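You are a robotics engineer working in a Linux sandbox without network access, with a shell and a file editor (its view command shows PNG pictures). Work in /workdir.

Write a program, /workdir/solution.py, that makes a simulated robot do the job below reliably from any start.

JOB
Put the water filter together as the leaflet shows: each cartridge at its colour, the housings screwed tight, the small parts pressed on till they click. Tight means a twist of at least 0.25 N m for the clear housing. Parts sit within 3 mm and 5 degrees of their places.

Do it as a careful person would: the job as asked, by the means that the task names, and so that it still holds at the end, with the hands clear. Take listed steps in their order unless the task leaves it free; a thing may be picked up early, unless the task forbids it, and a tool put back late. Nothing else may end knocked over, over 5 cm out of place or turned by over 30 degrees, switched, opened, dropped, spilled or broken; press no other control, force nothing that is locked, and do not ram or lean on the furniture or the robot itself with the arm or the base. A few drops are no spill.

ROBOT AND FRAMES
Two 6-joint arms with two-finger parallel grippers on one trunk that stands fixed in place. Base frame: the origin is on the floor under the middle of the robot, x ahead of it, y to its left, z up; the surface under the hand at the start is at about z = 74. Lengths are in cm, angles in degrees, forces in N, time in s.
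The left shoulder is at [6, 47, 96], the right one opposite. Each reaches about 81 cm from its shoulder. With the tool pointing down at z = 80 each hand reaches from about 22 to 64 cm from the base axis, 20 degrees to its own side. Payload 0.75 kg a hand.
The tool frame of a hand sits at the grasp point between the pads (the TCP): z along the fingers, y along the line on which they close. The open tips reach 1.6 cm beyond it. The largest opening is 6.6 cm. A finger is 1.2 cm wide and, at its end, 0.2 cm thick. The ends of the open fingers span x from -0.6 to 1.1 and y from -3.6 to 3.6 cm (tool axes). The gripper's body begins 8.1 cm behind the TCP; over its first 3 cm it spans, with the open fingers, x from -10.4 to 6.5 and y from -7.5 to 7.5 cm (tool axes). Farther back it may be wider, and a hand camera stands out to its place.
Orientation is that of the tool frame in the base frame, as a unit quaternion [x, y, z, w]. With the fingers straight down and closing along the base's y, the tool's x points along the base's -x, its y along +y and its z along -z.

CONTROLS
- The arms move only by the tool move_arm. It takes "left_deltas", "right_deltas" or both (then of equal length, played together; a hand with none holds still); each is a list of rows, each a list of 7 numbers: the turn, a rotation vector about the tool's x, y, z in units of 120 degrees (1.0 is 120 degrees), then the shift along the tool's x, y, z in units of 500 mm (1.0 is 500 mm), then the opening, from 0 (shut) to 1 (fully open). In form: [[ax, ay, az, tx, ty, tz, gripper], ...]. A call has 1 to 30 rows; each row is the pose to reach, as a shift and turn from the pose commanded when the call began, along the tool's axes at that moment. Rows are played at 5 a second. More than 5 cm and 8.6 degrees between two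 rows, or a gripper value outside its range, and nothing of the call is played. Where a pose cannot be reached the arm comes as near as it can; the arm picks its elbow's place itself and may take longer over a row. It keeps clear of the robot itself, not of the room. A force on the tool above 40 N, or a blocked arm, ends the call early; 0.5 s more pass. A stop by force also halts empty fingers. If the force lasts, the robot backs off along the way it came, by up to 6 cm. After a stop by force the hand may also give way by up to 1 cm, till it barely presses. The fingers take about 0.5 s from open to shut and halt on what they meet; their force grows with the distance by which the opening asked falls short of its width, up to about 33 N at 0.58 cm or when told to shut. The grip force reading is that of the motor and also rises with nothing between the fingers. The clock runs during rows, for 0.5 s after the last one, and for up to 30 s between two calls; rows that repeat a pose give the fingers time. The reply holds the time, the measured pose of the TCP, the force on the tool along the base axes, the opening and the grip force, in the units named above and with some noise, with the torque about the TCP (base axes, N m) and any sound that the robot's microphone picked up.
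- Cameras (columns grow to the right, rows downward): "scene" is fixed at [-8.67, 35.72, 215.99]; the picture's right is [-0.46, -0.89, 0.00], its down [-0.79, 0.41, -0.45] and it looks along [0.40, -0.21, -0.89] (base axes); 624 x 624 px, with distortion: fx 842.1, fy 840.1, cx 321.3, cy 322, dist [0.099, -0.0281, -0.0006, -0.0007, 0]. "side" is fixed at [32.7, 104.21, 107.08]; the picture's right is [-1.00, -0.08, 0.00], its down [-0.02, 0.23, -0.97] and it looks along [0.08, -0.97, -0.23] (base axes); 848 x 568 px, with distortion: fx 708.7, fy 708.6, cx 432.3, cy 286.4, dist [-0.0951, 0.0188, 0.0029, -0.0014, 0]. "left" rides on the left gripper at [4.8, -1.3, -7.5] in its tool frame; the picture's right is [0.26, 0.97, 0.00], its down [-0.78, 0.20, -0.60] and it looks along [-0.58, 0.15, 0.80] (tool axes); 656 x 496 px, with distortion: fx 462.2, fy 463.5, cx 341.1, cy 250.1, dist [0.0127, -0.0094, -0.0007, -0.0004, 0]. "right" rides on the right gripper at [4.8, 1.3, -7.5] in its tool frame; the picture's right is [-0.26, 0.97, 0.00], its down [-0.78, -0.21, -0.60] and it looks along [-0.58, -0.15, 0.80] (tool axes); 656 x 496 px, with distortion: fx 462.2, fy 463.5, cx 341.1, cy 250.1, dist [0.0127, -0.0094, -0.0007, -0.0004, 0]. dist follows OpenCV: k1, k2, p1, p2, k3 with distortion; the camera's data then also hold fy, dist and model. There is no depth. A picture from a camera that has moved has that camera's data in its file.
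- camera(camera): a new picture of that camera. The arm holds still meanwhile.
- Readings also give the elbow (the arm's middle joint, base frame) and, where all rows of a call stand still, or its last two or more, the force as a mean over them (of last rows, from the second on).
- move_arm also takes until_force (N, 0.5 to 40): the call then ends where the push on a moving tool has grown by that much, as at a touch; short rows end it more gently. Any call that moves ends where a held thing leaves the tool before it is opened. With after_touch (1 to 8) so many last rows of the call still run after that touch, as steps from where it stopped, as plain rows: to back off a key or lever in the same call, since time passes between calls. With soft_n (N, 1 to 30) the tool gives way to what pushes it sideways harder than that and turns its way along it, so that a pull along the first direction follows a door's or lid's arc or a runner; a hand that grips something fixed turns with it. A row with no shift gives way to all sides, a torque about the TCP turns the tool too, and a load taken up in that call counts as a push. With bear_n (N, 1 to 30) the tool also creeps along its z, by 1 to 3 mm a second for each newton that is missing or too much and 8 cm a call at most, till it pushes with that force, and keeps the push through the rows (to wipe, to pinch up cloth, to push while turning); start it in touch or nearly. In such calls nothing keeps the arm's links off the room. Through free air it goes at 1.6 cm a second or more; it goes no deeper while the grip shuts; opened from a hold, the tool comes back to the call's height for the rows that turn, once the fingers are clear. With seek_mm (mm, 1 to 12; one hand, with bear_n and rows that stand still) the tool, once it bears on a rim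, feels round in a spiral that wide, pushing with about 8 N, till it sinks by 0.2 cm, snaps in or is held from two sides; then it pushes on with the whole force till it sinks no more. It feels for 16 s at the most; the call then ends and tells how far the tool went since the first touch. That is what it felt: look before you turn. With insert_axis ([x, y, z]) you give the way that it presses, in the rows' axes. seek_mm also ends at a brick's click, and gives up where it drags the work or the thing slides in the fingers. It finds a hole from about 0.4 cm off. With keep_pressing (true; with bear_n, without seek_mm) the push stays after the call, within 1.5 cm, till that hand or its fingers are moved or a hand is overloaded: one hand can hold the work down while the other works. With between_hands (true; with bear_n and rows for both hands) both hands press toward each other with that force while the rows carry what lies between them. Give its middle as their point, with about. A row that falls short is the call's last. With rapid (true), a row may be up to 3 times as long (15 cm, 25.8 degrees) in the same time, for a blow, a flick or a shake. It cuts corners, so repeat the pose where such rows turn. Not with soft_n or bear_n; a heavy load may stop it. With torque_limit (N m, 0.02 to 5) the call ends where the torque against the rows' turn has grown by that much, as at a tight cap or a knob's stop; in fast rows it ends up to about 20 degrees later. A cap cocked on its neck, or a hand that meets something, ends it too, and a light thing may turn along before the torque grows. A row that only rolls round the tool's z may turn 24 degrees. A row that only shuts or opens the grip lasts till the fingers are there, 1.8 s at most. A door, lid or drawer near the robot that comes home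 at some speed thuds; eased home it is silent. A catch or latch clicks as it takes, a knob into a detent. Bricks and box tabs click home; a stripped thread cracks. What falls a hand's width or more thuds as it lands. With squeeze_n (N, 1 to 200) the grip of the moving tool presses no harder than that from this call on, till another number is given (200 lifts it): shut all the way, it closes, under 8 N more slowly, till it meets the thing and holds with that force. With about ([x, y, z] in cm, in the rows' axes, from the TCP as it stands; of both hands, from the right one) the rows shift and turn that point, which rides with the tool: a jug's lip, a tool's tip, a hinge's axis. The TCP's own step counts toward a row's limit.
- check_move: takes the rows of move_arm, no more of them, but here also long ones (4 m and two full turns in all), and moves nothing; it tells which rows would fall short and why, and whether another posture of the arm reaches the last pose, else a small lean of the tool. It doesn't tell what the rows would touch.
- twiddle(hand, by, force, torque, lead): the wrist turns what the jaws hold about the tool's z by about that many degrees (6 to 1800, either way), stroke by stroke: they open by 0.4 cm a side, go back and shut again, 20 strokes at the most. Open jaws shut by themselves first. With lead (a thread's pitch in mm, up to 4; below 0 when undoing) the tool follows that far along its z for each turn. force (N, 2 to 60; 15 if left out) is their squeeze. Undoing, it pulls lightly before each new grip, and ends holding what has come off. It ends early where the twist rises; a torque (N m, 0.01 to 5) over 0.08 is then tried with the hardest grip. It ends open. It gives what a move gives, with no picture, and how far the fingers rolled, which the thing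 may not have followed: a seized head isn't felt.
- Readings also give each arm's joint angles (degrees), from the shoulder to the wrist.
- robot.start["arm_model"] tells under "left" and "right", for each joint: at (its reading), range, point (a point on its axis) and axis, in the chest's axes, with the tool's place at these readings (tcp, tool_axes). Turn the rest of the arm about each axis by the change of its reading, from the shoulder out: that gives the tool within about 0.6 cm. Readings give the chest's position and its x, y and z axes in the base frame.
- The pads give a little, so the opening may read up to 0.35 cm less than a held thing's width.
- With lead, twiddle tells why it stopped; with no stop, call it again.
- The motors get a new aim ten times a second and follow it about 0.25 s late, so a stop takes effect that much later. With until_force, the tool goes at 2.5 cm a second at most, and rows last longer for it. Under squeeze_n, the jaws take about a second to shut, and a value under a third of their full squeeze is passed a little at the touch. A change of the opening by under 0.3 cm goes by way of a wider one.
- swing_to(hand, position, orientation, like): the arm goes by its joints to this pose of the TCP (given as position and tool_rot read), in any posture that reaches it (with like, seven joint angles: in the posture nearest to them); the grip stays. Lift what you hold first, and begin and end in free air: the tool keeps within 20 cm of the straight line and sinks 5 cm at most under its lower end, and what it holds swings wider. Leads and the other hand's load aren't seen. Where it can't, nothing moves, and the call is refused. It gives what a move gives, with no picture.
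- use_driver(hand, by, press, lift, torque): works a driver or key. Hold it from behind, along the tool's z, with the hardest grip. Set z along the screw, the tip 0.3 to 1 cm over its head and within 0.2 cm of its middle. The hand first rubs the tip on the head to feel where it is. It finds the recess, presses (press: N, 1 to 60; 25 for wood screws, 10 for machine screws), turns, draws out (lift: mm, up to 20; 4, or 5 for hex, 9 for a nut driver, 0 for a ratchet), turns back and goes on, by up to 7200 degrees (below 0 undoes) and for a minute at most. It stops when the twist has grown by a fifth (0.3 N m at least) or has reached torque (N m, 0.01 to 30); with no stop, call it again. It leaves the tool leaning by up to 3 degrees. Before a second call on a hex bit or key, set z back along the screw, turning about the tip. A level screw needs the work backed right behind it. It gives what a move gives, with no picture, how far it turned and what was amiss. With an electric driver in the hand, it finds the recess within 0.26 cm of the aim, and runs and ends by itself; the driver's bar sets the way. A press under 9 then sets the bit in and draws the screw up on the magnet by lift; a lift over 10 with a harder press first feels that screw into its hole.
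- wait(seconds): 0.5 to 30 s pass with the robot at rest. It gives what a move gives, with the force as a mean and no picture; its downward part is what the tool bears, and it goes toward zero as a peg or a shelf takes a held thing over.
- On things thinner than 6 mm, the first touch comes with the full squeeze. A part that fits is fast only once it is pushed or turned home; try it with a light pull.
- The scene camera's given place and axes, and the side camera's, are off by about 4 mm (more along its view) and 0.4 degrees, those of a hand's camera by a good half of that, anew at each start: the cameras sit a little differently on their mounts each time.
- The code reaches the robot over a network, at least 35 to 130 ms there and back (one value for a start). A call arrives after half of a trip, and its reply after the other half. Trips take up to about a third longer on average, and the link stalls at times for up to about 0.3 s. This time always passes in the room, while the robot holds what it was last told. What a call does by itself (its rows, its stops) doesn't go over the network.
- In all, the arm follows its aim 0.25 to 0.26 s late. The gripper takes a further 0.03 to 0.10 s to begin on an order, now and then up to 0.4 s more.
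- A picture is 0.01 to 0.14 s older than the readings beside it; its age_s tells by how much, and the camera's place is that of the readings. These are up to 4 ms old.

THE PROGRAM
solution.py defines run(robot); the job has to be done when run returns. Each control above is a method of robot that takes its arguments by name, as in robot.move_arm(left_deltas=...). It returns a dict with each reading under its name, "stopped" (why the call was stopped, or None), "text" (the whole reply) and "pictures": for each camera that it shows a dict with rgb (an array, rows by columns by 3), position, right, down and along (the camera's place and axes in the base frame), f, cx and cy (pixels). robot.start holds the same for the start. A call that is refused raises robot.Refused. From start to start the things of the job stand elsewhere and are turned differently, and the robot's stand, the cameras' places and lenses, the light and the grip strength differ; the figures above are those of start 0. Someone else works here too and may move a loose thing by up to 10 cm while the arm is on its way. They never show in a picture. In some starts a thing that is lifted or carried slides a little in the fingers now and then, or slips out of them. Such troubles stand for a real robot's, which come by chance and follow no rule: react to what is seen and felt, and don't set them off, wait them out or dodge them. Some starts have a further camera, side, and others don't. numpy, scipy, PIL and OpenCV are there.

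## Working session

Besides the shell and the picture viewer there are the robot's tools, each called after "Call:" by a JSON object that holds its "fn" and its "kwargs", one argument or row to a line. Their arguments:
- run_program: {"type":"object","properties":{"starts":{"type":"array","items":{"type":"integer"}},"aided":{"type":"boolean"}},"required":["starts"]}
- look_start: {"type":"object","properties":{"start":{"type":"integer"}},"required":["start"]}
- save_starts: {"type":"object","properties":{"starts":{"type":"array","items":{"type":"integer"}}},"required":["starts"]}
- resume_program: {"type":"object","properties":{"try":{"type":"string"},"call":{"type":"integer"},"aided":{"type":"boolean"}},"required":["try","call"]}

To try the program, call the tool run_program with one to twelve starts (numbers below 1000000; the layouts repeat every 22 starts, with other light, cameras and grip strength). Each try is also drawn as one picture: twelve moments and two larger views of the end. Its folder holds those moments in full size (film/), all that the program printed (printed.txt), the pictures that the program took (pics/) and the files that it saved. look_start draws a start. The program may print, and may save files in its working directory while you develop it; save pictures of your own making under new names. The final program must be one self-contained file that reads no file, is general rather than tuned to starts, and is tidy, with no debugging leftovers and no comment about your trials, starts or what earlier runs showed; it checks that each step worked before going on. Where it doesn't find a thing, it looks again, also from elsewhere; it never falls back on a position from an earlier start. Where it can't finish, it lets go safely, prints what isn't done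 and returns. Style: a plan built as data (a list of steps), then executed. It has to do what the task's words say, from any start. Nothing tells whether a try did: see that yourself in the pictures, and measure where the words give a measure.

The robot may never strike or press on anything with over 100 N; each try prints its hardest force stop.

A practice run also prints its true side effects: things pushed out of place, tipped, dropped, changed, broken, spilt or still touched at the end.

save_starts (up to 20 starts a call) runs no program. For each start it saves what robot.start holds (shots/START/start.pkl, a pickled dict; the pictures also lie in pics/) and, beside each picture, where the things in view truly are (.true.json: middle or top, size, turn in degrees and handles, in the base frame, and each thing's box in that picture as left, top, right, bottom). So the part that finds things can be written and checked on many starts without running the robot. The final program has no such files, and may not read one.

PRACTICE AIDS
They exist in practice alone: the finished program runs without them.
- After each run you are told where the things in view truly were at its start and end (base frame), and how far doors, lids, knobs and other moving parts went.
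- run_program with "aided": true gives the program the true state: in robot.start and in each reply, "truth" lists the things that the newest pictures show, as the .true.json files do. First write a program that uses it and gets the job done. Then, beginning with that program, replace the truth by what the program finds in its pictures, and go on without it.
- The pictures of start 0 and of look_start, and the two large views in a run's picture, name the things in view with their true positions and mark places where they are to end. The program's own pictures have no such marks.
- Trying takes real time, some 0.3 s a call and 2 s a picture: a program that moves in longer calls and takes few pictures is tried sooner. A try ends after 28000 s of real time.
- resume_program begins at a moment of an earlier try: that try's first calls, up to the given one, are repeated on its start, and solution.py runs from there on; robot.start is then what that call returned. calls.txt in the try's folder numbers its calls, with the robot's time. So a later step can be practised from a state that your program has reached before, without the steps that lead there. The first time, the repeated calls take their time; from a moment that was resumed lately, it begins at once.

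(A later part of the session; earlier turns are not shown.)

View /workdir/pics/s.png

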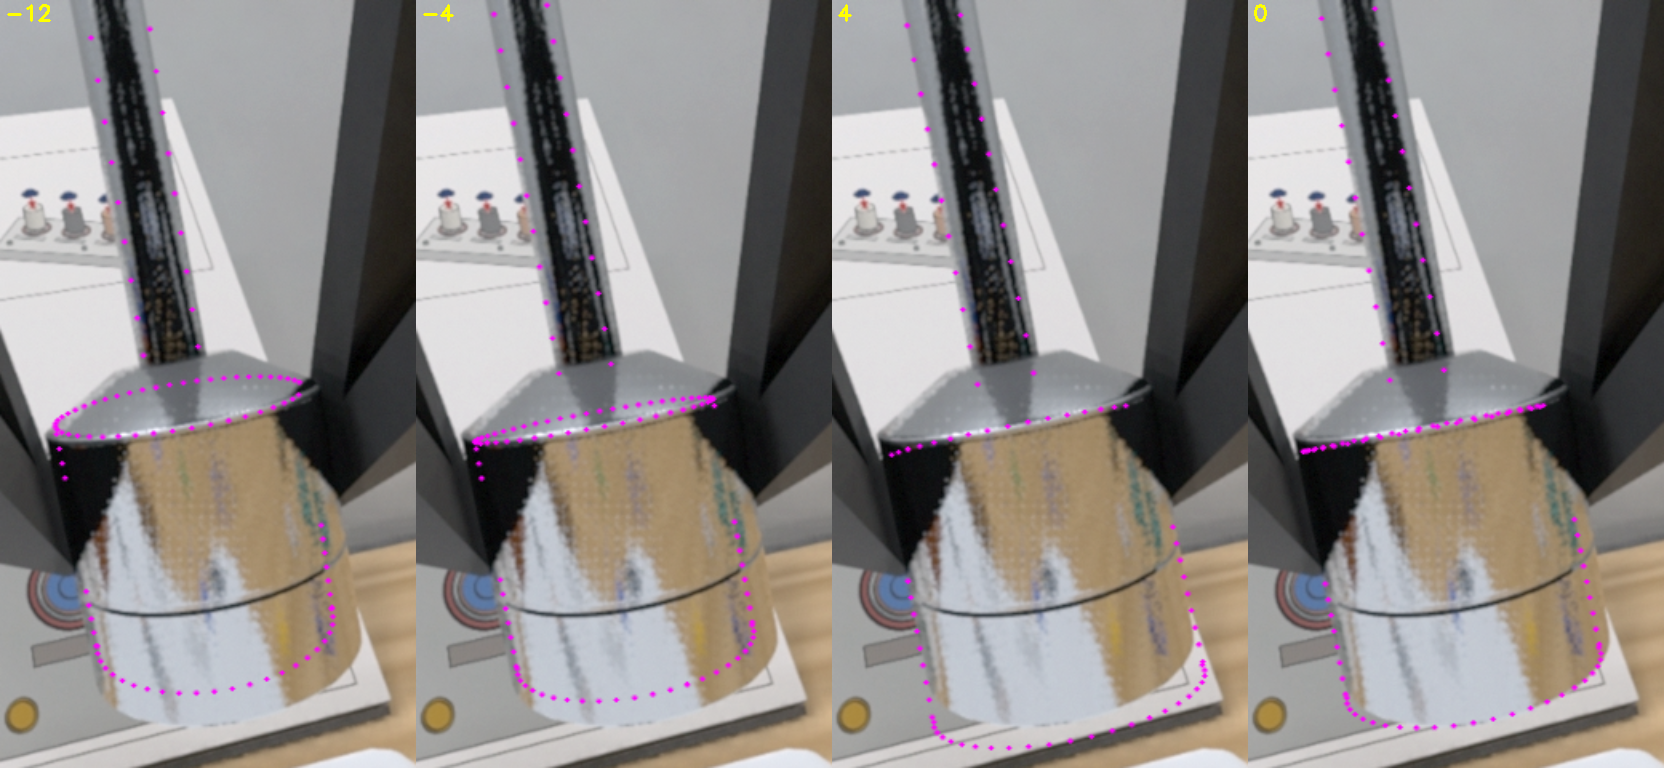

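```bash
cd /workdir && wc -l src/* && cat src/a_kin.py src/b_arm.py
```

```text
   125 src/a_kin.py
   135 src/b_arm.py
    98 src/c_view.py
   166 src/d_calib.py
   169 src/e_shape.py
    80 src/f_parts.py
   205 src/g_find.py
   168 src/h_room.py
   194 src/i_plan.py
   260 src/j_ways.py
   217 src/k_work.py
   364 src/l_fit.py
    61 src/m_job.py
  2242 total
import collections
import contextlib
import copy
import functools
import itertools

import cv2
import numpy as np
from scipy.linalg import block_diag
from scipy.sparse import coo_matrix
from scipy.sparse.csgraph import connected_components
from scipy.spatial import cKDTree
from scipy.spatial.transform import Rotation

# ---------------------------------------------------------------- kinematics
# Lengths are in cm, angles in degrees, forces in N. A pose is (position, rotation matrix).

TABLE = 74.0
UP = np.array([0.0, 0.0, 1.0])
ORIGIN = (np.zeros(3), np.eye(3))
HANDS = ("left", "right")
UPPER_ARM, ARM_CRANK, FOREARM, TOOL_LENGTH = 30.594, 11.31, 30.0, 20.0
JOINT_LOW = np.array([-150.0, -60.0, 16.0, -160.0, 8.0, -165.0])
JOINT_HIGH = np.array([150.0, 68.0, 160.0, 160.0, 122.0, 165.0])
JOINT_STOP = np.array([170.0, 69.8, 168.0, 170.0, 126.0, 169.8])
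JOINT_STIFFNESS = np.array([43.0, 265.0, 227.0, 10.0, 37.0, 10.4])  # N m per rad
FULL_OPENING = 6.6


def rot_z(a):
    c, s = np.cos(np.radians(a)), np.sin(np.radians(a))
    return np.array([[c, -s, 0], [s, c, 0], [0, 0, 1]])


def rot_y(a):
    c, s = np.cos(np.radians(a)), np.sin(np.radians(a))
    return np.array([[c, 0, s], [0, 1, 0], [-s, 0, c]])


def rot_vec(v):
    return cv2.Rodrigues(np.radians(np.asarray(v, float)))[0]


def turn_of(R):
    return Rotation.from_matrix(R).as_rotvec(degrees=True)


def norm(v):
    return np.linalg.norm(v, axis=-1)


def wrap(a):
    return (a + 180.0) % 360.0 - 180.0


def bearing(v):
    return np.degrees(np.arctan2(v[1], v[0]))


def heading(a):
    return rot_z(a)[:, 0]


def tool_rot(azimuth, tilt=0.0):
    """Fingers down, then swung up by tilt toward the azimuth; they close level, the camera is below."""
    return rot_z(azimuth) @ rot_y(180.0 - tilt)


def shoulder(hand):
    return np.array([6.0, 47.0 if hand == "left" else -47.0, 96.0])


def reach_to(points):
    """How far out from the nearer shoulder the points lie."""
    return np.min([norm((points - shoulder(hand))[..., :2]) for hand in HANDS], 0)


def chain(hand, q):
    """The tool's pose, and a point and the axis of each joint."""
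    s = shoulder(hand)
    waist = rot_z(q[0])
    elbow = s + UPPER_ARM * (waist @ rot_y(q[1] + ARM_CRANK))[:, 2]
    fore = waist @ rot_y(q[1] + q[2])
    wrist = elbow + FOREARM * fore[:, 2]
    rolled = fore @ rot_z(q[3])
    bent = rolled @ rot_y(q[4])
    R = bent @ rot_z(q[5])
    points = np.array([s, s, elbow, wrist, wrist, wrist])
    axes = np.array([UP, waist[:, 1], waist[:, 1], fore[:, 2], rolled[:, 1], bent[:, 2]])
    return wrist + TOOL_LENGTH * R[:, 2], R, points, axes


def forward(hand, q):
    return chain(hand, q)[:2]


def jacobian(hand, q):
    """Shift (cm) and turn (rad) of the tool for one radian of each joint."""
    p, _, points, axes = chain(hand, q)
    return np.vstack([np.cross(axes, p - points).T, axes.T])


def inverse(hand, p, R):
    """Joint angles for a pose or for a stack of poses; NaN where the arm is too short."""
    x, y, z = np.moveaxis(p - TOOL_LENGTH * R[..., 2] - shoulder(hand), -1, 0)
    cosine = (x * x + y * y + z * z - UPPER_ARM ** 2 - FOREARM ** 2) / (2 * UPPER_ARM * FOREARM)
    bend, waist = np.arccos(np.where(np.abs(cosine) <= 1, cosine, np.nan)), np.arctan2(y, x)
    lean = np.arctan2(np.hypot(x, y), z) - np.arctan2(FOREARM * np.sin(bend), UPPER_ARM + FOREARM * cosine)
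    c0, s0, c, s = np.cos(waist), np.sin(waist), np.cos(lean + bend), np.sin(lean + bend)
    M = np.moveaxis([[c0 * c, s0 * c, -s], [-s0, c0, 0 * c], [c0 * s, s0 * s, c]], (0, 1), (-2, -1)) @ R
    angles = [waist, lean, bend, np.arctan2(M[..., 1, 2], M[..., 0, 2]), np.arccos(np.clip(M[..., 2, 2], -1, 1)),
              np.arctan2(M[..., 2, 1], -M[..., 2, 0])]
    return np.degrees(np.stack(angles, -1)) + [0, -ARM_CRANK, ARM_CRANK, 0, 0, 0]


def strain(q):
    """How awkward postures are: stretched, near the joints' limits or twisted; infinite out of range."""
    near = np.maximum(1 - np.minimum(q - JOINT_LOW, JOINT_HIGH - q) / [15, 5, 16, 30, 16, 30], 0)
    stretched = np.maximum(52 - q[..., 2], 0) / 14
    cost = 2 * (near ** 2).sum(-1) + stretched ** 2 + 0.4 * np.sin(np.radians(q[..., 3])) ** 2
    return np.where(((q >= JOINT_LOW) & (q <= JOINT_HIGH)).all(-1), cost, np.inf)


class Trouble(Exception):
    """A step did not work as it should."""


# ---------------------------------------------------------------- one arm

class Arm:
    """Moves one arm in true poses: the joints' zero errors, their sag and their friction are allowed for."""

    def __init__(self, robot, hand):
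        self.robot, self.hand = robot, hand
        self.offset = np.zeros(6)  # true joint angles less their readings
        self.bias = np.zeros(6)  # what the model of sag and friction has been seen to miss
        self.way = np.zeros(6)  # the side from which each joint last arrived
        self.heard = ""
        self.stopped = False  # a stop leaves the command known only roughly, till the next swing
        self.read(robot.start)
        self.aim = self.q.copy()
        self.grip = 1.0

    def read(self, reply):
        j = reply[self.hand + "_joint angles"]
        side = -1.0 if self.hand == "left" else 1.0
        q = np.array([side * j[0], j[1], j[3], side * j[4], j[5], side * j[6]])
        J = np.radians(jacobian(self.hand, q)[:3])
        miss = np.array(reply[self.hand + "_position"]) - forward(self.hand, q)[0]
        self.q = q + J.T @ np.linalg.solve(J @ J.T + 0.1 * np.eye(3), miss)
        self.opening = reply[self.hand + "_opening"]
        self.force = np.array(reply[self.hand + "_contact_force"])
        self.torque = np.array(reply[self.hand + "_torque"])

    @property
    def pose(self):
        return forward(self.hand, self.q + self.offset)

    def solve(self, p, R):
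        """The readings at which the tool truly has this pose, or None if they are out of range."""
        q = inverse(self.hand, np.asarray(p, float), R) - self.offset
        return q if np.all(q >= JOINT_LOW - 1.5) and np.all(q <= JOINT_HIGH + 1.5) else None

    def aim_for(self, q, way):
        """The aim that brings the joints to q against gravity and friction."""
        out = norm((chain(self.hand, q)[2][3] - shoulder(self.hand))[:2])
        sag = np.array([0, 0.0265 * out, 0.35, 0, 0.004 * out, 0])
        slack = np.array([0.17, 0.2 + 0.0125 * out, 0.32, 0.13, 0.12, 0.08])
        return q - sag + way * slack + self.bias

    def swing(self, p, R):
        """Goes through free air to a pose as read, after which the command is known exactly."""
        self.read(self.robot.swing_to(hand=self.hand, position=[float(v) for v in p],
                                      orientation=Rotation.from_matrix(R).as_quat().tolist()))
        self.aim, self.bias, self.stopped = inverse(self.hand, p, R), np.zeros(6), False

    def send(self, aims, grip=None, **options):
        """Plays a row for each set of joint aims, more where they lie far apart; tells if all were played."""
        self.grip = self.grip if grip is None else grip
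        steps, last = [], self.aim
        for aim in aims:
            aim = np.minimum(aim, JOINT_STOP)
            steps += self.arc(last, aim, 4.8, 8.2)
            last = aim
        for k in range(0, len(steps), 30):
            p0, R0 = forward(self.hand, self.aim)
            poses = [forward(self.hand, aim) for aim in steps[k:k + 30]]
            rows = [[float(v) for v in (*turn_of(R0.T @ R) / 120, *R0.T @ (p - p0) / 50, self.grip)]
                    for p, R in poses]
            reply = self.robot.move_arm(**{self.hand + "_deltas": rows}, **options)
            self.read(reply)
            self.heard += str(reply.get("heard", ""))
            if reply["stopped"]:
                self.bias, self.stopped = np.zeros(6), True
                self.aim = self.aim_for(self.q, 0)
                return False
            self.aim = steps[k:k + 30][-1]
        return True

    def follow(self, path, rest=0, push=(0, 0, 0), **options):
        """Follows a list of joint readings, a row each, with the aim kept ahead by the friction and the push."""
        aims, last = [], self.q
        for q in path:
            self.way = np.clip(0.5 * self.way + (q - last) / 0.12, -1, 1)
            aims.append(self.aim_for(q, self.way) + self.lead(q, push))
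            last = q
        return self.send(aims + aims[-1:] * rest, **options)

    def line(self, start, end, step=3.8, turn=6.5):
        """Joint readings along a straight line between two poses, or None if it leaves the arm's reach."""
        (p0, R0), (p1, R1) = start, end
        v = turn_of(R0.T @ R1)
        count = int(np.ceil(max(norm(p1 - p0) / step, norm(v) / turn, 1)))
        path = [self.solve(p0 + (p1 - p0) * t, R0 @ rot_vec(v * t)) for t in np.arange(1, count + 1) / count]
        return None if any(q is None for q in path) else path

    def arc(self, q0, q1, step=3.8, turn=6.5):
        """Joint readings that run evenly from one posture to another."""
        marks = np.linspace(0, 1, 2 + int(np.abs(q1 - q0).max() / 4))
        poses = [forward(self.hand, q0 + (q1 - q0) * t) for t in marks]
        least = np.abs(q1 - q0).max() / (len(marks) - 1) / (1.8 * turn) + 1e-6
        cost = [max(norm(b[0] - a[0]) / step, norm(turn_of(a[1].T @ b[1])) / turn, least)
                for a, b in itertools.pairwise(poses)]
        done = np.r_[0, np.cumsum(cost)]
        count = int(np.ceil(done[-1]))
        return [q0 + (q1 - q0) * t for t in np.interp(np.arange(1, count + 1) / count * done[-1], done, marks)]

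    def error(self, p, R):
        here, turned = self.pose
        return p - here, turn_of(R @ turned.T)

    def settle(self, p, R, across=0.09, height=0.2, tries=4):
        """Corrects the pose in free air till it is within the tolerances."""
        q = self.solve(p, R)
        for _ in range(tries):
            shift, turn = self.error(p, R)
            if q is None or norm(shift[:2]) < across and abs(shift[2]) < height and norm(turn) < 1.0:
                return
            miss = q - self.q
            self.bias += 0.5 * miss
            self.way = np.where(np.abs(miss) > 0.1, np.sign(miss), self.way)
            self.send([self.aim_for(q, self.way)] * 2)

    def lead(self, q, force):
        """The lead of the joints' aims with which the tool pushes with this force."""
        torques = jacobian(self.hand, q + self.offset)[:3].T @ np.asarray(force, float) / 100
        return np.degrees(torques / JOINT_STIFFNESS)

    def press(self, q, force):
        """Presses down with a force, with the joints aimed at q."""
        self.way = np.sign(self.lead(q, -UP)) * [0, 1, 1, 0, 1, 0]
        return self.send([self.aim_for(q, self.way) + self.lead(q, -force * share * UP) for share in (0.7, 1, 1, 1)])

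    def relax(self):
        """Eases a push off by small steps, so that nothing is jerked up."""
        self.way = np.sign(self.lead(self.q, -UP)) * [0, 0.6, 0.6, 0, 0.6, 0]
        self.send(self.arc(self.aim, self.aim_for(self.q, self.way), 0.5, 1.0))

    def set_grip(self, width, **options):
        self.send([self.aim], min(width / FULL_OPENING, 1.0), **options)
```

```bash
cd /workdir && cat src/f_parts.py src/g_find.py
```

```text
# ---------------------------------------------------------------- the filter
# A part's origin is the middle of its underside; the base's is the middle of its top, with x along it.

BASE_SIZE = np.array([35.0, 14.0, 3.6])
SOCKETS = [(-12.0, 2.5), (-3.5, 2.5), (5.0, 2.5)]
PATCH = (-2.4, -4.0)  # a socket's colour patch, from its middle
POSTS = {"elbow": (-15.0, -4.6), "drain cap": (0.8, -4.8), "spout": (13.5, 3.0), "knob": (13.5, -4.0)}
BASE_SHAPE = np.array(
    [upright(0, 1.37, 2.35, 2.0, at) for at in SOCKETS]
    + [upright(0.2, 1.5, 0.48, 0, at, ends=False) for at in SOCKETS]
    + [upright(0, 1.1, radius, 0, at) for at, radius in zip(POSTS.values(), (0.46, 0.39, 0.57, 0.33))])
SWAN_NECK = [(x, 0, z) for x, z in ((0, 3.9), (0, 12.35), (0.3, 13.75), (1.4, 14.65), (3, 15.05), (4.65, 14.85),
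                                    (5.75, 14.25), (6, 13.1), (6, 11.6))]
SHAPES = {name: np.array(tubes, float) for name, tubes in {
    "seal": [upright(0, 0.38, 2.93, 2.42)],
    "cartridge": [upright(0, 7.8, 1.95, 0.66)],
    "end cap": [upright(0, 0.85, 0.55), upright(0.85, 1.15, 1.7), upright(1.15, 2.28, 0.87)],
    "housing": [upright(0, 1.5, 2.87, 2.4), upright(1.5, 9.25, 2.78, ends=False, opaque=False),
                upright(1.5, 9.3, 2.42, opaque=False), upright(9.5, 9.7, 2.32, opaque=False)],
    "drain cap": [upright(0, 1.98, 0.97), upright(1.98, 2.16, 0.78)],
    "elbow": [upright(0, 2.79, 1.17), upright(2.79, 3.08, 0.9), [1.1, 0, 2.19, 2.4, 0, 2.19, 0.43, 0, 1, 1]],
    "spout": [upright(0, 3.41, 1.77)] + [[*a, *b, 0.39, 0, 0, 1] for a, b in itertools.pairwise(SWAN_NECK)],
    "knob": [upright(0, 2.15, 1.46), upright(2.15, 2.47, 1.15)],
    "post": [upright(0, 1.1, 0.45)]}.items()}
NOTHING = np.zeros((0, 10))
RACK_HEIGHT, CLUTTER_HEIGHT = 1.6, 11.0

# Colours as ranges of View.hues.
COLOURS = {name: np.array(hues).T for name, hues in {
    "red": [(0.55, 1.4), (-0.45, 0.0), (-1.8, 0.3)],
    "orange": [(0.42, 0.8), (-0.8, -0.36), (-1.4, 0.3)],
    "yellow": [(0.1, 0.45), (-1.8, -0.7), (-1.2, 0.3)],
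    "green": [(-0.9, -0.35), (-0.7, -0.2), (-1.7, 0.2)],
    "blue": [(-1.0, -0.28), (0.38, 1.1), (-1.7, 0.3)],
    "clear": [(-0.4, -0.04), (-0.08, 0.4), (-1.5, -0.3)],
    "black": [(-0.1, 0.12), (-0.16, 0.14), (-2.8, -1.0)],
    "white": [(-0.04, 0.09), (-0.14, 0.06), (-0.7, 0.3)],
    "chrome": [(-0.1, 0.07), (-0.13, 0.12), (-2.5, 0.5)],
    "wood": [(0.15, 0.27), (-0.42, -0.24), (-0.55, 0.1)],
    "brown": [(0.15, 0.36), (-0.24, -0.1), (-2.0, -0.66)]}.items()}
WOOD = np.array([0.83, 0.685, 0.515])  # the table against the white of the base
PARTS = ([("seal", "red")] * 3 + [("cartridge", colour) for colour in ("orange", "black", "white")]
         + [("housing", "clear")] * 3 + [("end cap", "blue")] * 3
         + [("drain cap", "yellow"), ("elbow", "green"), ("knob", "black"), ("spout", "chrome")])
POINTED = ("elbow", "spout")

# For each kind the heights over the base at which it ends, at which it is let go, and of the lip it must clear.
Seat = collections.namedtuple("Seat", "end leave lip")
SEATS = {"seal": Seat(0.0, 0.0, 1.37), "cartridge": Seat(0.0, 0.0, 1.5), "end cap": Seat(6.95, 6.95, 7.8),
         "housing": Seat(0.4, 1.4, 9.25), **dict.fromkeys(POSTS, Seat(0.0, 0.0, 1.1))}
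THREAD_PITCH = 0.33
Step = collections.namedtuple("Step", "kind colour at yaw")


class Part:
    def __init__(self, kind, colour):
        self.kind, self.colour, self.shape = kind, colour, SHAPES[kind]
        self.name = f"{colour} {kind}"
        self.pose = None  # in the room while it is loose and known
        self.seat = self.step = None  # its pose on the base and its step of the plan, once it is fitted
        self.missed_at = np.zeros((0, 3))  # where it seemed to be but was not
        self.snags = 0.0  # added costs of the arms and holds with which there was trouble

    def miss(self):
        around = middle(self.shape, self.pose) + grid((2, 0.8), (2, 0.8), (0, 1))
        self.pose, self.missed_at = None, np.vstack([self.missed_at, around])


def resting(shape, R, at, floor):
    """The pose in which a shape with this turn rests on a floor, its middle over a spot."""
    tubes = placed(shape, (np.zeros(3), R))
    slope = norm(unit(tubes[:, 3:6] - tubes[:, :3])[:, :2])
    lowest = (np.minimum(tubes[:, 2], tubes[:, 5]) - tubes[:, 6] * slope).min()
    return np.r_[np.asarray(at)[:2] - middle(shape, (np.zeros(3), R))[:2], floor - lowest], R


def middle(shape, pose):
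    return pose[0] + pose[1][:, 2] * shape[:, 5].max() / 2


# ---------------------------------------------------------------- finding things

WORK_AREA = np.array([[20.0, -58.0], [86.0, 66.0]])


def table_spots(step, area=WORK_AREA, z=TABLE):
    half = (area[1] - area[0]) / 2
    return np.r_[area.mean(0), z] + grid((half[0], step), (half[1], step), (0, 1))


def beyond_base(base, points):
    """How far outside the base's outline the points lie."""
    return (np.abs((points - base[0]) @ base[1])[..., :2] - BASE_SIZE[:2] / 2).max(-1)


def white_of(views):
    """The colour in which these views show white, going by the table's wood."""
    spots, colours = table_spots(1.0, np.array([[24.0, -35.0], [55.0, 45.0]])), []
    for view in views:
        colours.append(view.sample(view.rgb, view.project(spots[visible(view, spots, NOTHING)])))
    colours = np.vstack(colours).astype(float) + 1
    warmth = np.log(colours[:, 0] / colours[:, 2])
    warm = colours[warmth > np.percentile(warmth, 35)]
    return np.median(warm[warm[:, 0] > 0.75 * np.percentile(warm[:, 0], 70)], 0) / WOOD


def find_base(view):
    """The rough pose of the white base in a view from above, for either way round."""
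    step, best = 0.5, (-np.inf,)
    spots = table_spots(step, np.array([[25.0, -50.0], [95.0, 50.0]]), TABLE + BASE_SIZE[2])
    white = view.likeness(COLOURS["white"], view.project(spots)).reshape(-1, int(100 / step) + 1)
    offsets = grid((22, step), (22, step))
    for yaw in range(0, 180, 3):
        beyond = (np.abs(offsets @ rot_z(yaw)[:2, :2]) - BASE_SIZE[:2] / 2).max(1)
        inside, round_ = beyond < 0, (beyond > 1.2) & (beyond < 3.5)
        kernel = (inside / inside.sum() - round_ / round_.sum()).reshape(int(44 / step) + 1, -1)
        score = cv2.filter2D(white, -1, kernel.astype(np.float32), borderType=cv2.BORDER_CONSTANT)
        best = max(best, (score.max(), yaw, score.argmax()))
    return [(spots[best[2]], rot_z(best[1] + turn)) for turn in (0, 180)]


def fit_base(shape, guesses, views, others, wide, rise=0.3):
    """The base's pose near one of the guesses that suits the views best, and how well it does."""
    found = []
    for (p, R), turn in itertools.product(guesses, np.arange(-2, 3) * wide):
        pose, shifts = (p, rot_z(turn) @ R), grid((wide, wide / 7), (wide, wide / 7), (0, 1))
        scores = sum(edge_scores(view, placed(shape, pose), others, shifts,
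                                 max(0.8, wide / 7 * view.focal[0] / norm(view.p - p) / 2)) for view in views)
        found.append((scores.max(), p + shifts[scores.argmax()], pose[1]))
    found.sort(key=lambda item: -item[0])
    return max((fit_shape(shape, item[1:], views, others, [0.3, 0.3, rise, 0.002, 0.002, 1.0], (8, 5, 3, 2))
                for item in found[:2]), key=lambda fit: fit[1])


def read_patches(base, views):
    """The cartridges' colours in the order of the sockets, from the patches printed beside them."""
    def match(colour, socket):
        spot = base[0] + base[1] @ [*np.add(socket, PATCH), 0]
        return sum(view.likeness(COLOURS[colour], view.project(spot + grid((0.3, 0.3), (0.3, 0.3), (0, 1)))).mean()
                   for view in views)

    colours = [colour for kind, colour in PARTS if kind == "cartridge"]
    return max(itertools.permutations(colours), key=lambda order: sum(map(match, order, SOCKETS)))


def find_leaflet(points, base):
    """The plane that holds most of the spots seen behind the base: its foot, its axes and its size."""
    points = points[(points[:, 2] > base[0][2] + 1.5) & (norm(points - base[0]) < 50)]
    trios = points[np.random.default_rng(0).integers(len(points), size=(300, 3))]
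    normals = unit(np.cross(trios[:, 1] - trios[:, 0], trios[:, 2] - trios[:, 0]))
    on = np.abs(np.einsum("tnk,tk->tn", points - trios[:, :1], normals)) < 0.3 * norm(normals)[:, None]
    points = points[on[on.sum(1).argmax()]]
    normal = np.linalg.svd(points - points.mean(0), full_matrices=False)[2][2]
    along = unit(np.cross(UP, normal * np.sign(normal[2])))
    R = np.c_[along, np.cross(normal * np.sign(normal[2]), along), normal * np.sign(normal[2])]
    low, high = np.percentile((points - points.mean(0)) @ R, [1, 99], axis=0)
    down = (points.mean(0)[2] - base[0][2] + BASE_SIZE[2]) / R[2, 1]
    foot = points.mean(0) + R @ [(low[0] + high[0]) / 2, -down, 0]
    return foot, R, (high[0] - low[0] + 7, high[1] + down + 3)


def stances(kind, toppled):
    """The turns in which a part can rest on the table: standing, or else toppled."""
    if not toppled:
        return [rot_z(yaw) for yaw in (range(0, 360, 15) if kind in POINTED else [0])]
    if kind == "spout":
        return [rot_z(yaw) @ rot_y(94) @ rot_z(roll) for yaw in range(0, 360, 10) for roll in (-90, 90)]
    pitches = {"seal": (), "end cap": (34, 126)}.get(kind, (90,))
    rolls = (-100, 180, 100) if kind == "elbow" else (0,)
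    turns = [rot_z(yaw) @ rot_y(pitch) @ rot_z(roll)
             for pitch in pitches for yaw in range(0, 360, 15) for roll in rolls]
    return turns + [R @ rot_y(180) for R in stances(kind, False) if kind not in ("seal", "cartridge")]


def part_scores(part, pose, views, others, shifts, step):
    """How well the part explains the views for each of many shifts that lie `step` apart."""
    tubes, total = placed(part.shape, pose), 0
    for view in views:
        blur = np.clip(0.45 * step * view.focal[0] / norm(view.p - pose[0]), 0.8, 6)
        edges = edge_scores(view, tubes, others, shifts, blur) * max(1, blur / 2) ** 0.7
        total += (np.maximum(edges, 0) + 0.1) * colour_scores(view, tubes, others, shifts, COLOURS[part.colour])
    return total / len(views)


def best_near(part, guesses, views, others, wide, rise=0.0):
    """The best score of the part within `wide` of one of the guesses, and its pose there."""
    step = max(wide / 6, 0.12)
    shifts, found = grid((wide, step), (wide, step), (rise, step)), []
    for p, R in guesses:
        scores = part_scores(part, (p, R), views, others, shifts, step)
        found.append((scores.max(), (p + shifts[scores.argmax()], R)))
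    return max(found, key=lambda item: item[0])


def any_slant(part, centre, views, others):
    """The pose of any slant, with the part's middle near a spot, that suits the views best; and how well it does."""
    both_ends = part.kind in ("seal", "cartridge")
    turns = [rot_z(yaw) @ rot_y(pitch) for pitch in range(0, 91 if both_ends else 181, 18)
             for yaw in np.arange(0, 360, 18 / max(np.sin(np.radians(pitch)), 0.05))]
    if part.kind == "spout":
        turns = [R @ rot_z(roll) for R in turns[::2] for roll in range(0, 360, 45)]

    def best(poses, wide, count):
        found = sorted((best_near(part, [pose], views, others, wide, wide) for pose in poses), key=lambda f: -f[0])
        return [pose for _, pose in found[:count]]

    poses = best([(centre - middle(part.shape, (np.zeros(3), R)), R) for R in turns], 3.0, 10)
    if part.kind == "elbow":
        poses = [(p, R @ rot_z(roll)) for p, R in poses[:4] for roll in range(0, 360, 20)]
    fits = [fit_shape(part.shape, pose, views, others, [0.4] * 3 + [8] * 3, (14, 10, 6, 4, 3, 2))
            for pose in best(poses, 0.9, 8)]
    (p, R), share = max(fits, key=lambda fit: fit[1] * best_near(part, [fit[0]], views, others, 0.15)[0])
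    if both_ends and R[2, 2] < 0:
        p, R = p + part.shape[0, 5] * R[:, 2], R @ rot_y(180)
    return (p, R), share


def held_pose(part, held, pad, views):
    """How a part lies in the fingers, and how well that suits the views. It may have slid from where it was,
    most likely downward, and turned about the pad."""
    (p, R), seal = held, part.kind == "seal"
    down = unit(-views[0].tool[1][2] * [1, 0, 1])
    slides = grid((0.9, 0.18), (2.2, 0.18)) + [0, 1.3]
    shifts = slides @ [np.cross([0, 1, 0], down), down]

    def likely(across, sunk, pitch):
        return 1 / (1 + (across / 2.5) ** 2 + (np.minimum(sunk, 0) / 1.8) ** 2 + (pitch / 35) ** 2)

    def fit(pose, tilt):
        spread = [0.15, 0.15, 0.15, tilt, tilt, 3 if part.kind in POINTED else 0.01]
        change, share = fit_shape(part.shape, ORIGIN, views, NOTHING, spread, (10, 6, 4, 3, 2),
                                  [within(view.tool, pose) for view in views])
        return within(pose, change), share

    found = []
    for roll, pitch in itertools.product((-5, 0, 5) if seal else (0,), range(-45, 46, 3)):
        turn = rot_vec([roll, pitch, 0])
        pose = pad + turn @ (p - pad), turn @ R
        scores = likely(*slides.T, pitch) * sum(
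            part_scores(part, within(view.tool, pose), [view], NOTHING, shifts @ view.tool[1].T, 0.2) for view in views)
        k = scores.argmax()
        found.append((scores[k], likely(*slides[k], pitch), (pose[0] + shifts[k], pose[1])))
    found.sort(key=lambda item: -item[0])
    chance, slid = max(((chance, fit(pose, 3)) for _, chance, pose in found[:6]), key=lambda f: f[0] * f[1][1])
    steady = fit(held, 0.01)
    return slid if chance * slid[1] > 1.12 * steady[1] + 0.02 else steady


def shown(part, pose, view, others):
    """The share of the part that this view would show."""
    return visible(view, skin(placed(part.shape, pose)), others).mean()


def without_known(view, known):
    """The view with these points, and all large things, painted over as bare table."""
    size = int(9 * view.focal[0] / (view.p[2] - TABLE + 10))
    mask = cv2.morphologyEx((view.likeness(COLOURS["wood"]) < 0.4).astype(np.uint8), cv2.MORPH_OPEN,
                            cv2.getStructuringElement(cv2.MORPH_ELLIPSE, (size, size)))
    for pixel in view.project(known).round().astype(int):
        cv2.circle(mask, pixel.tolist(), size // 20, 1, -1)
    mask, view = cv2.dilate(mask, np.ones((3, 3)))[..., None] > 0, copy.copy(view)
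    view.hues, view.grain = np.where(mask, COLOURS["wood"].mean(0), view.hues).astype(np.float32), view.grain * ~mask
    return view


def sightings(part, view, spots, turns):
    """Poses over the spots, which lie level, in which the part may rest, going by one view; with their scores."""
    mark = resting(part.shape, turns[0], (0, 0), 0)
    mark = mark[0] + mark[1] @ [part.shape[0, 7] + 0.25, 0, part.shape[0, 5] * 0.9]
    like = view.likeness(COLOURS[part.colour]) * view.clear
    spots = spots[view.sample(cv2.dilate(like, np.ones((5, 5))), view.project(spots + mark)) > 0.5]
    tiles, found = np.unique(spots[:, :2] // 14, axis=0, return_inverse=True)[1], []
    for tile in np.unique(tiles):
        here = spots[tiles == tile]
        centre = here.mean(0)
        poses = [resting(part.shape, R, centre, centre[2]) for R in turns]
        scores = np.array([part_scores(part, pose, [view], NOTHING, here - centre, 0.35) for pose in poses])
        best, turn = scores.max(0), scores.argmax(0)
        while best.max() > 0.15:
            k = best.argmax()
            found.append((best[k], (poses[turn[k]][0] + here[k] - centre, turns[turn[k]])))
            best[norm(here - here[k]) < 3] = 0
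    return found
```

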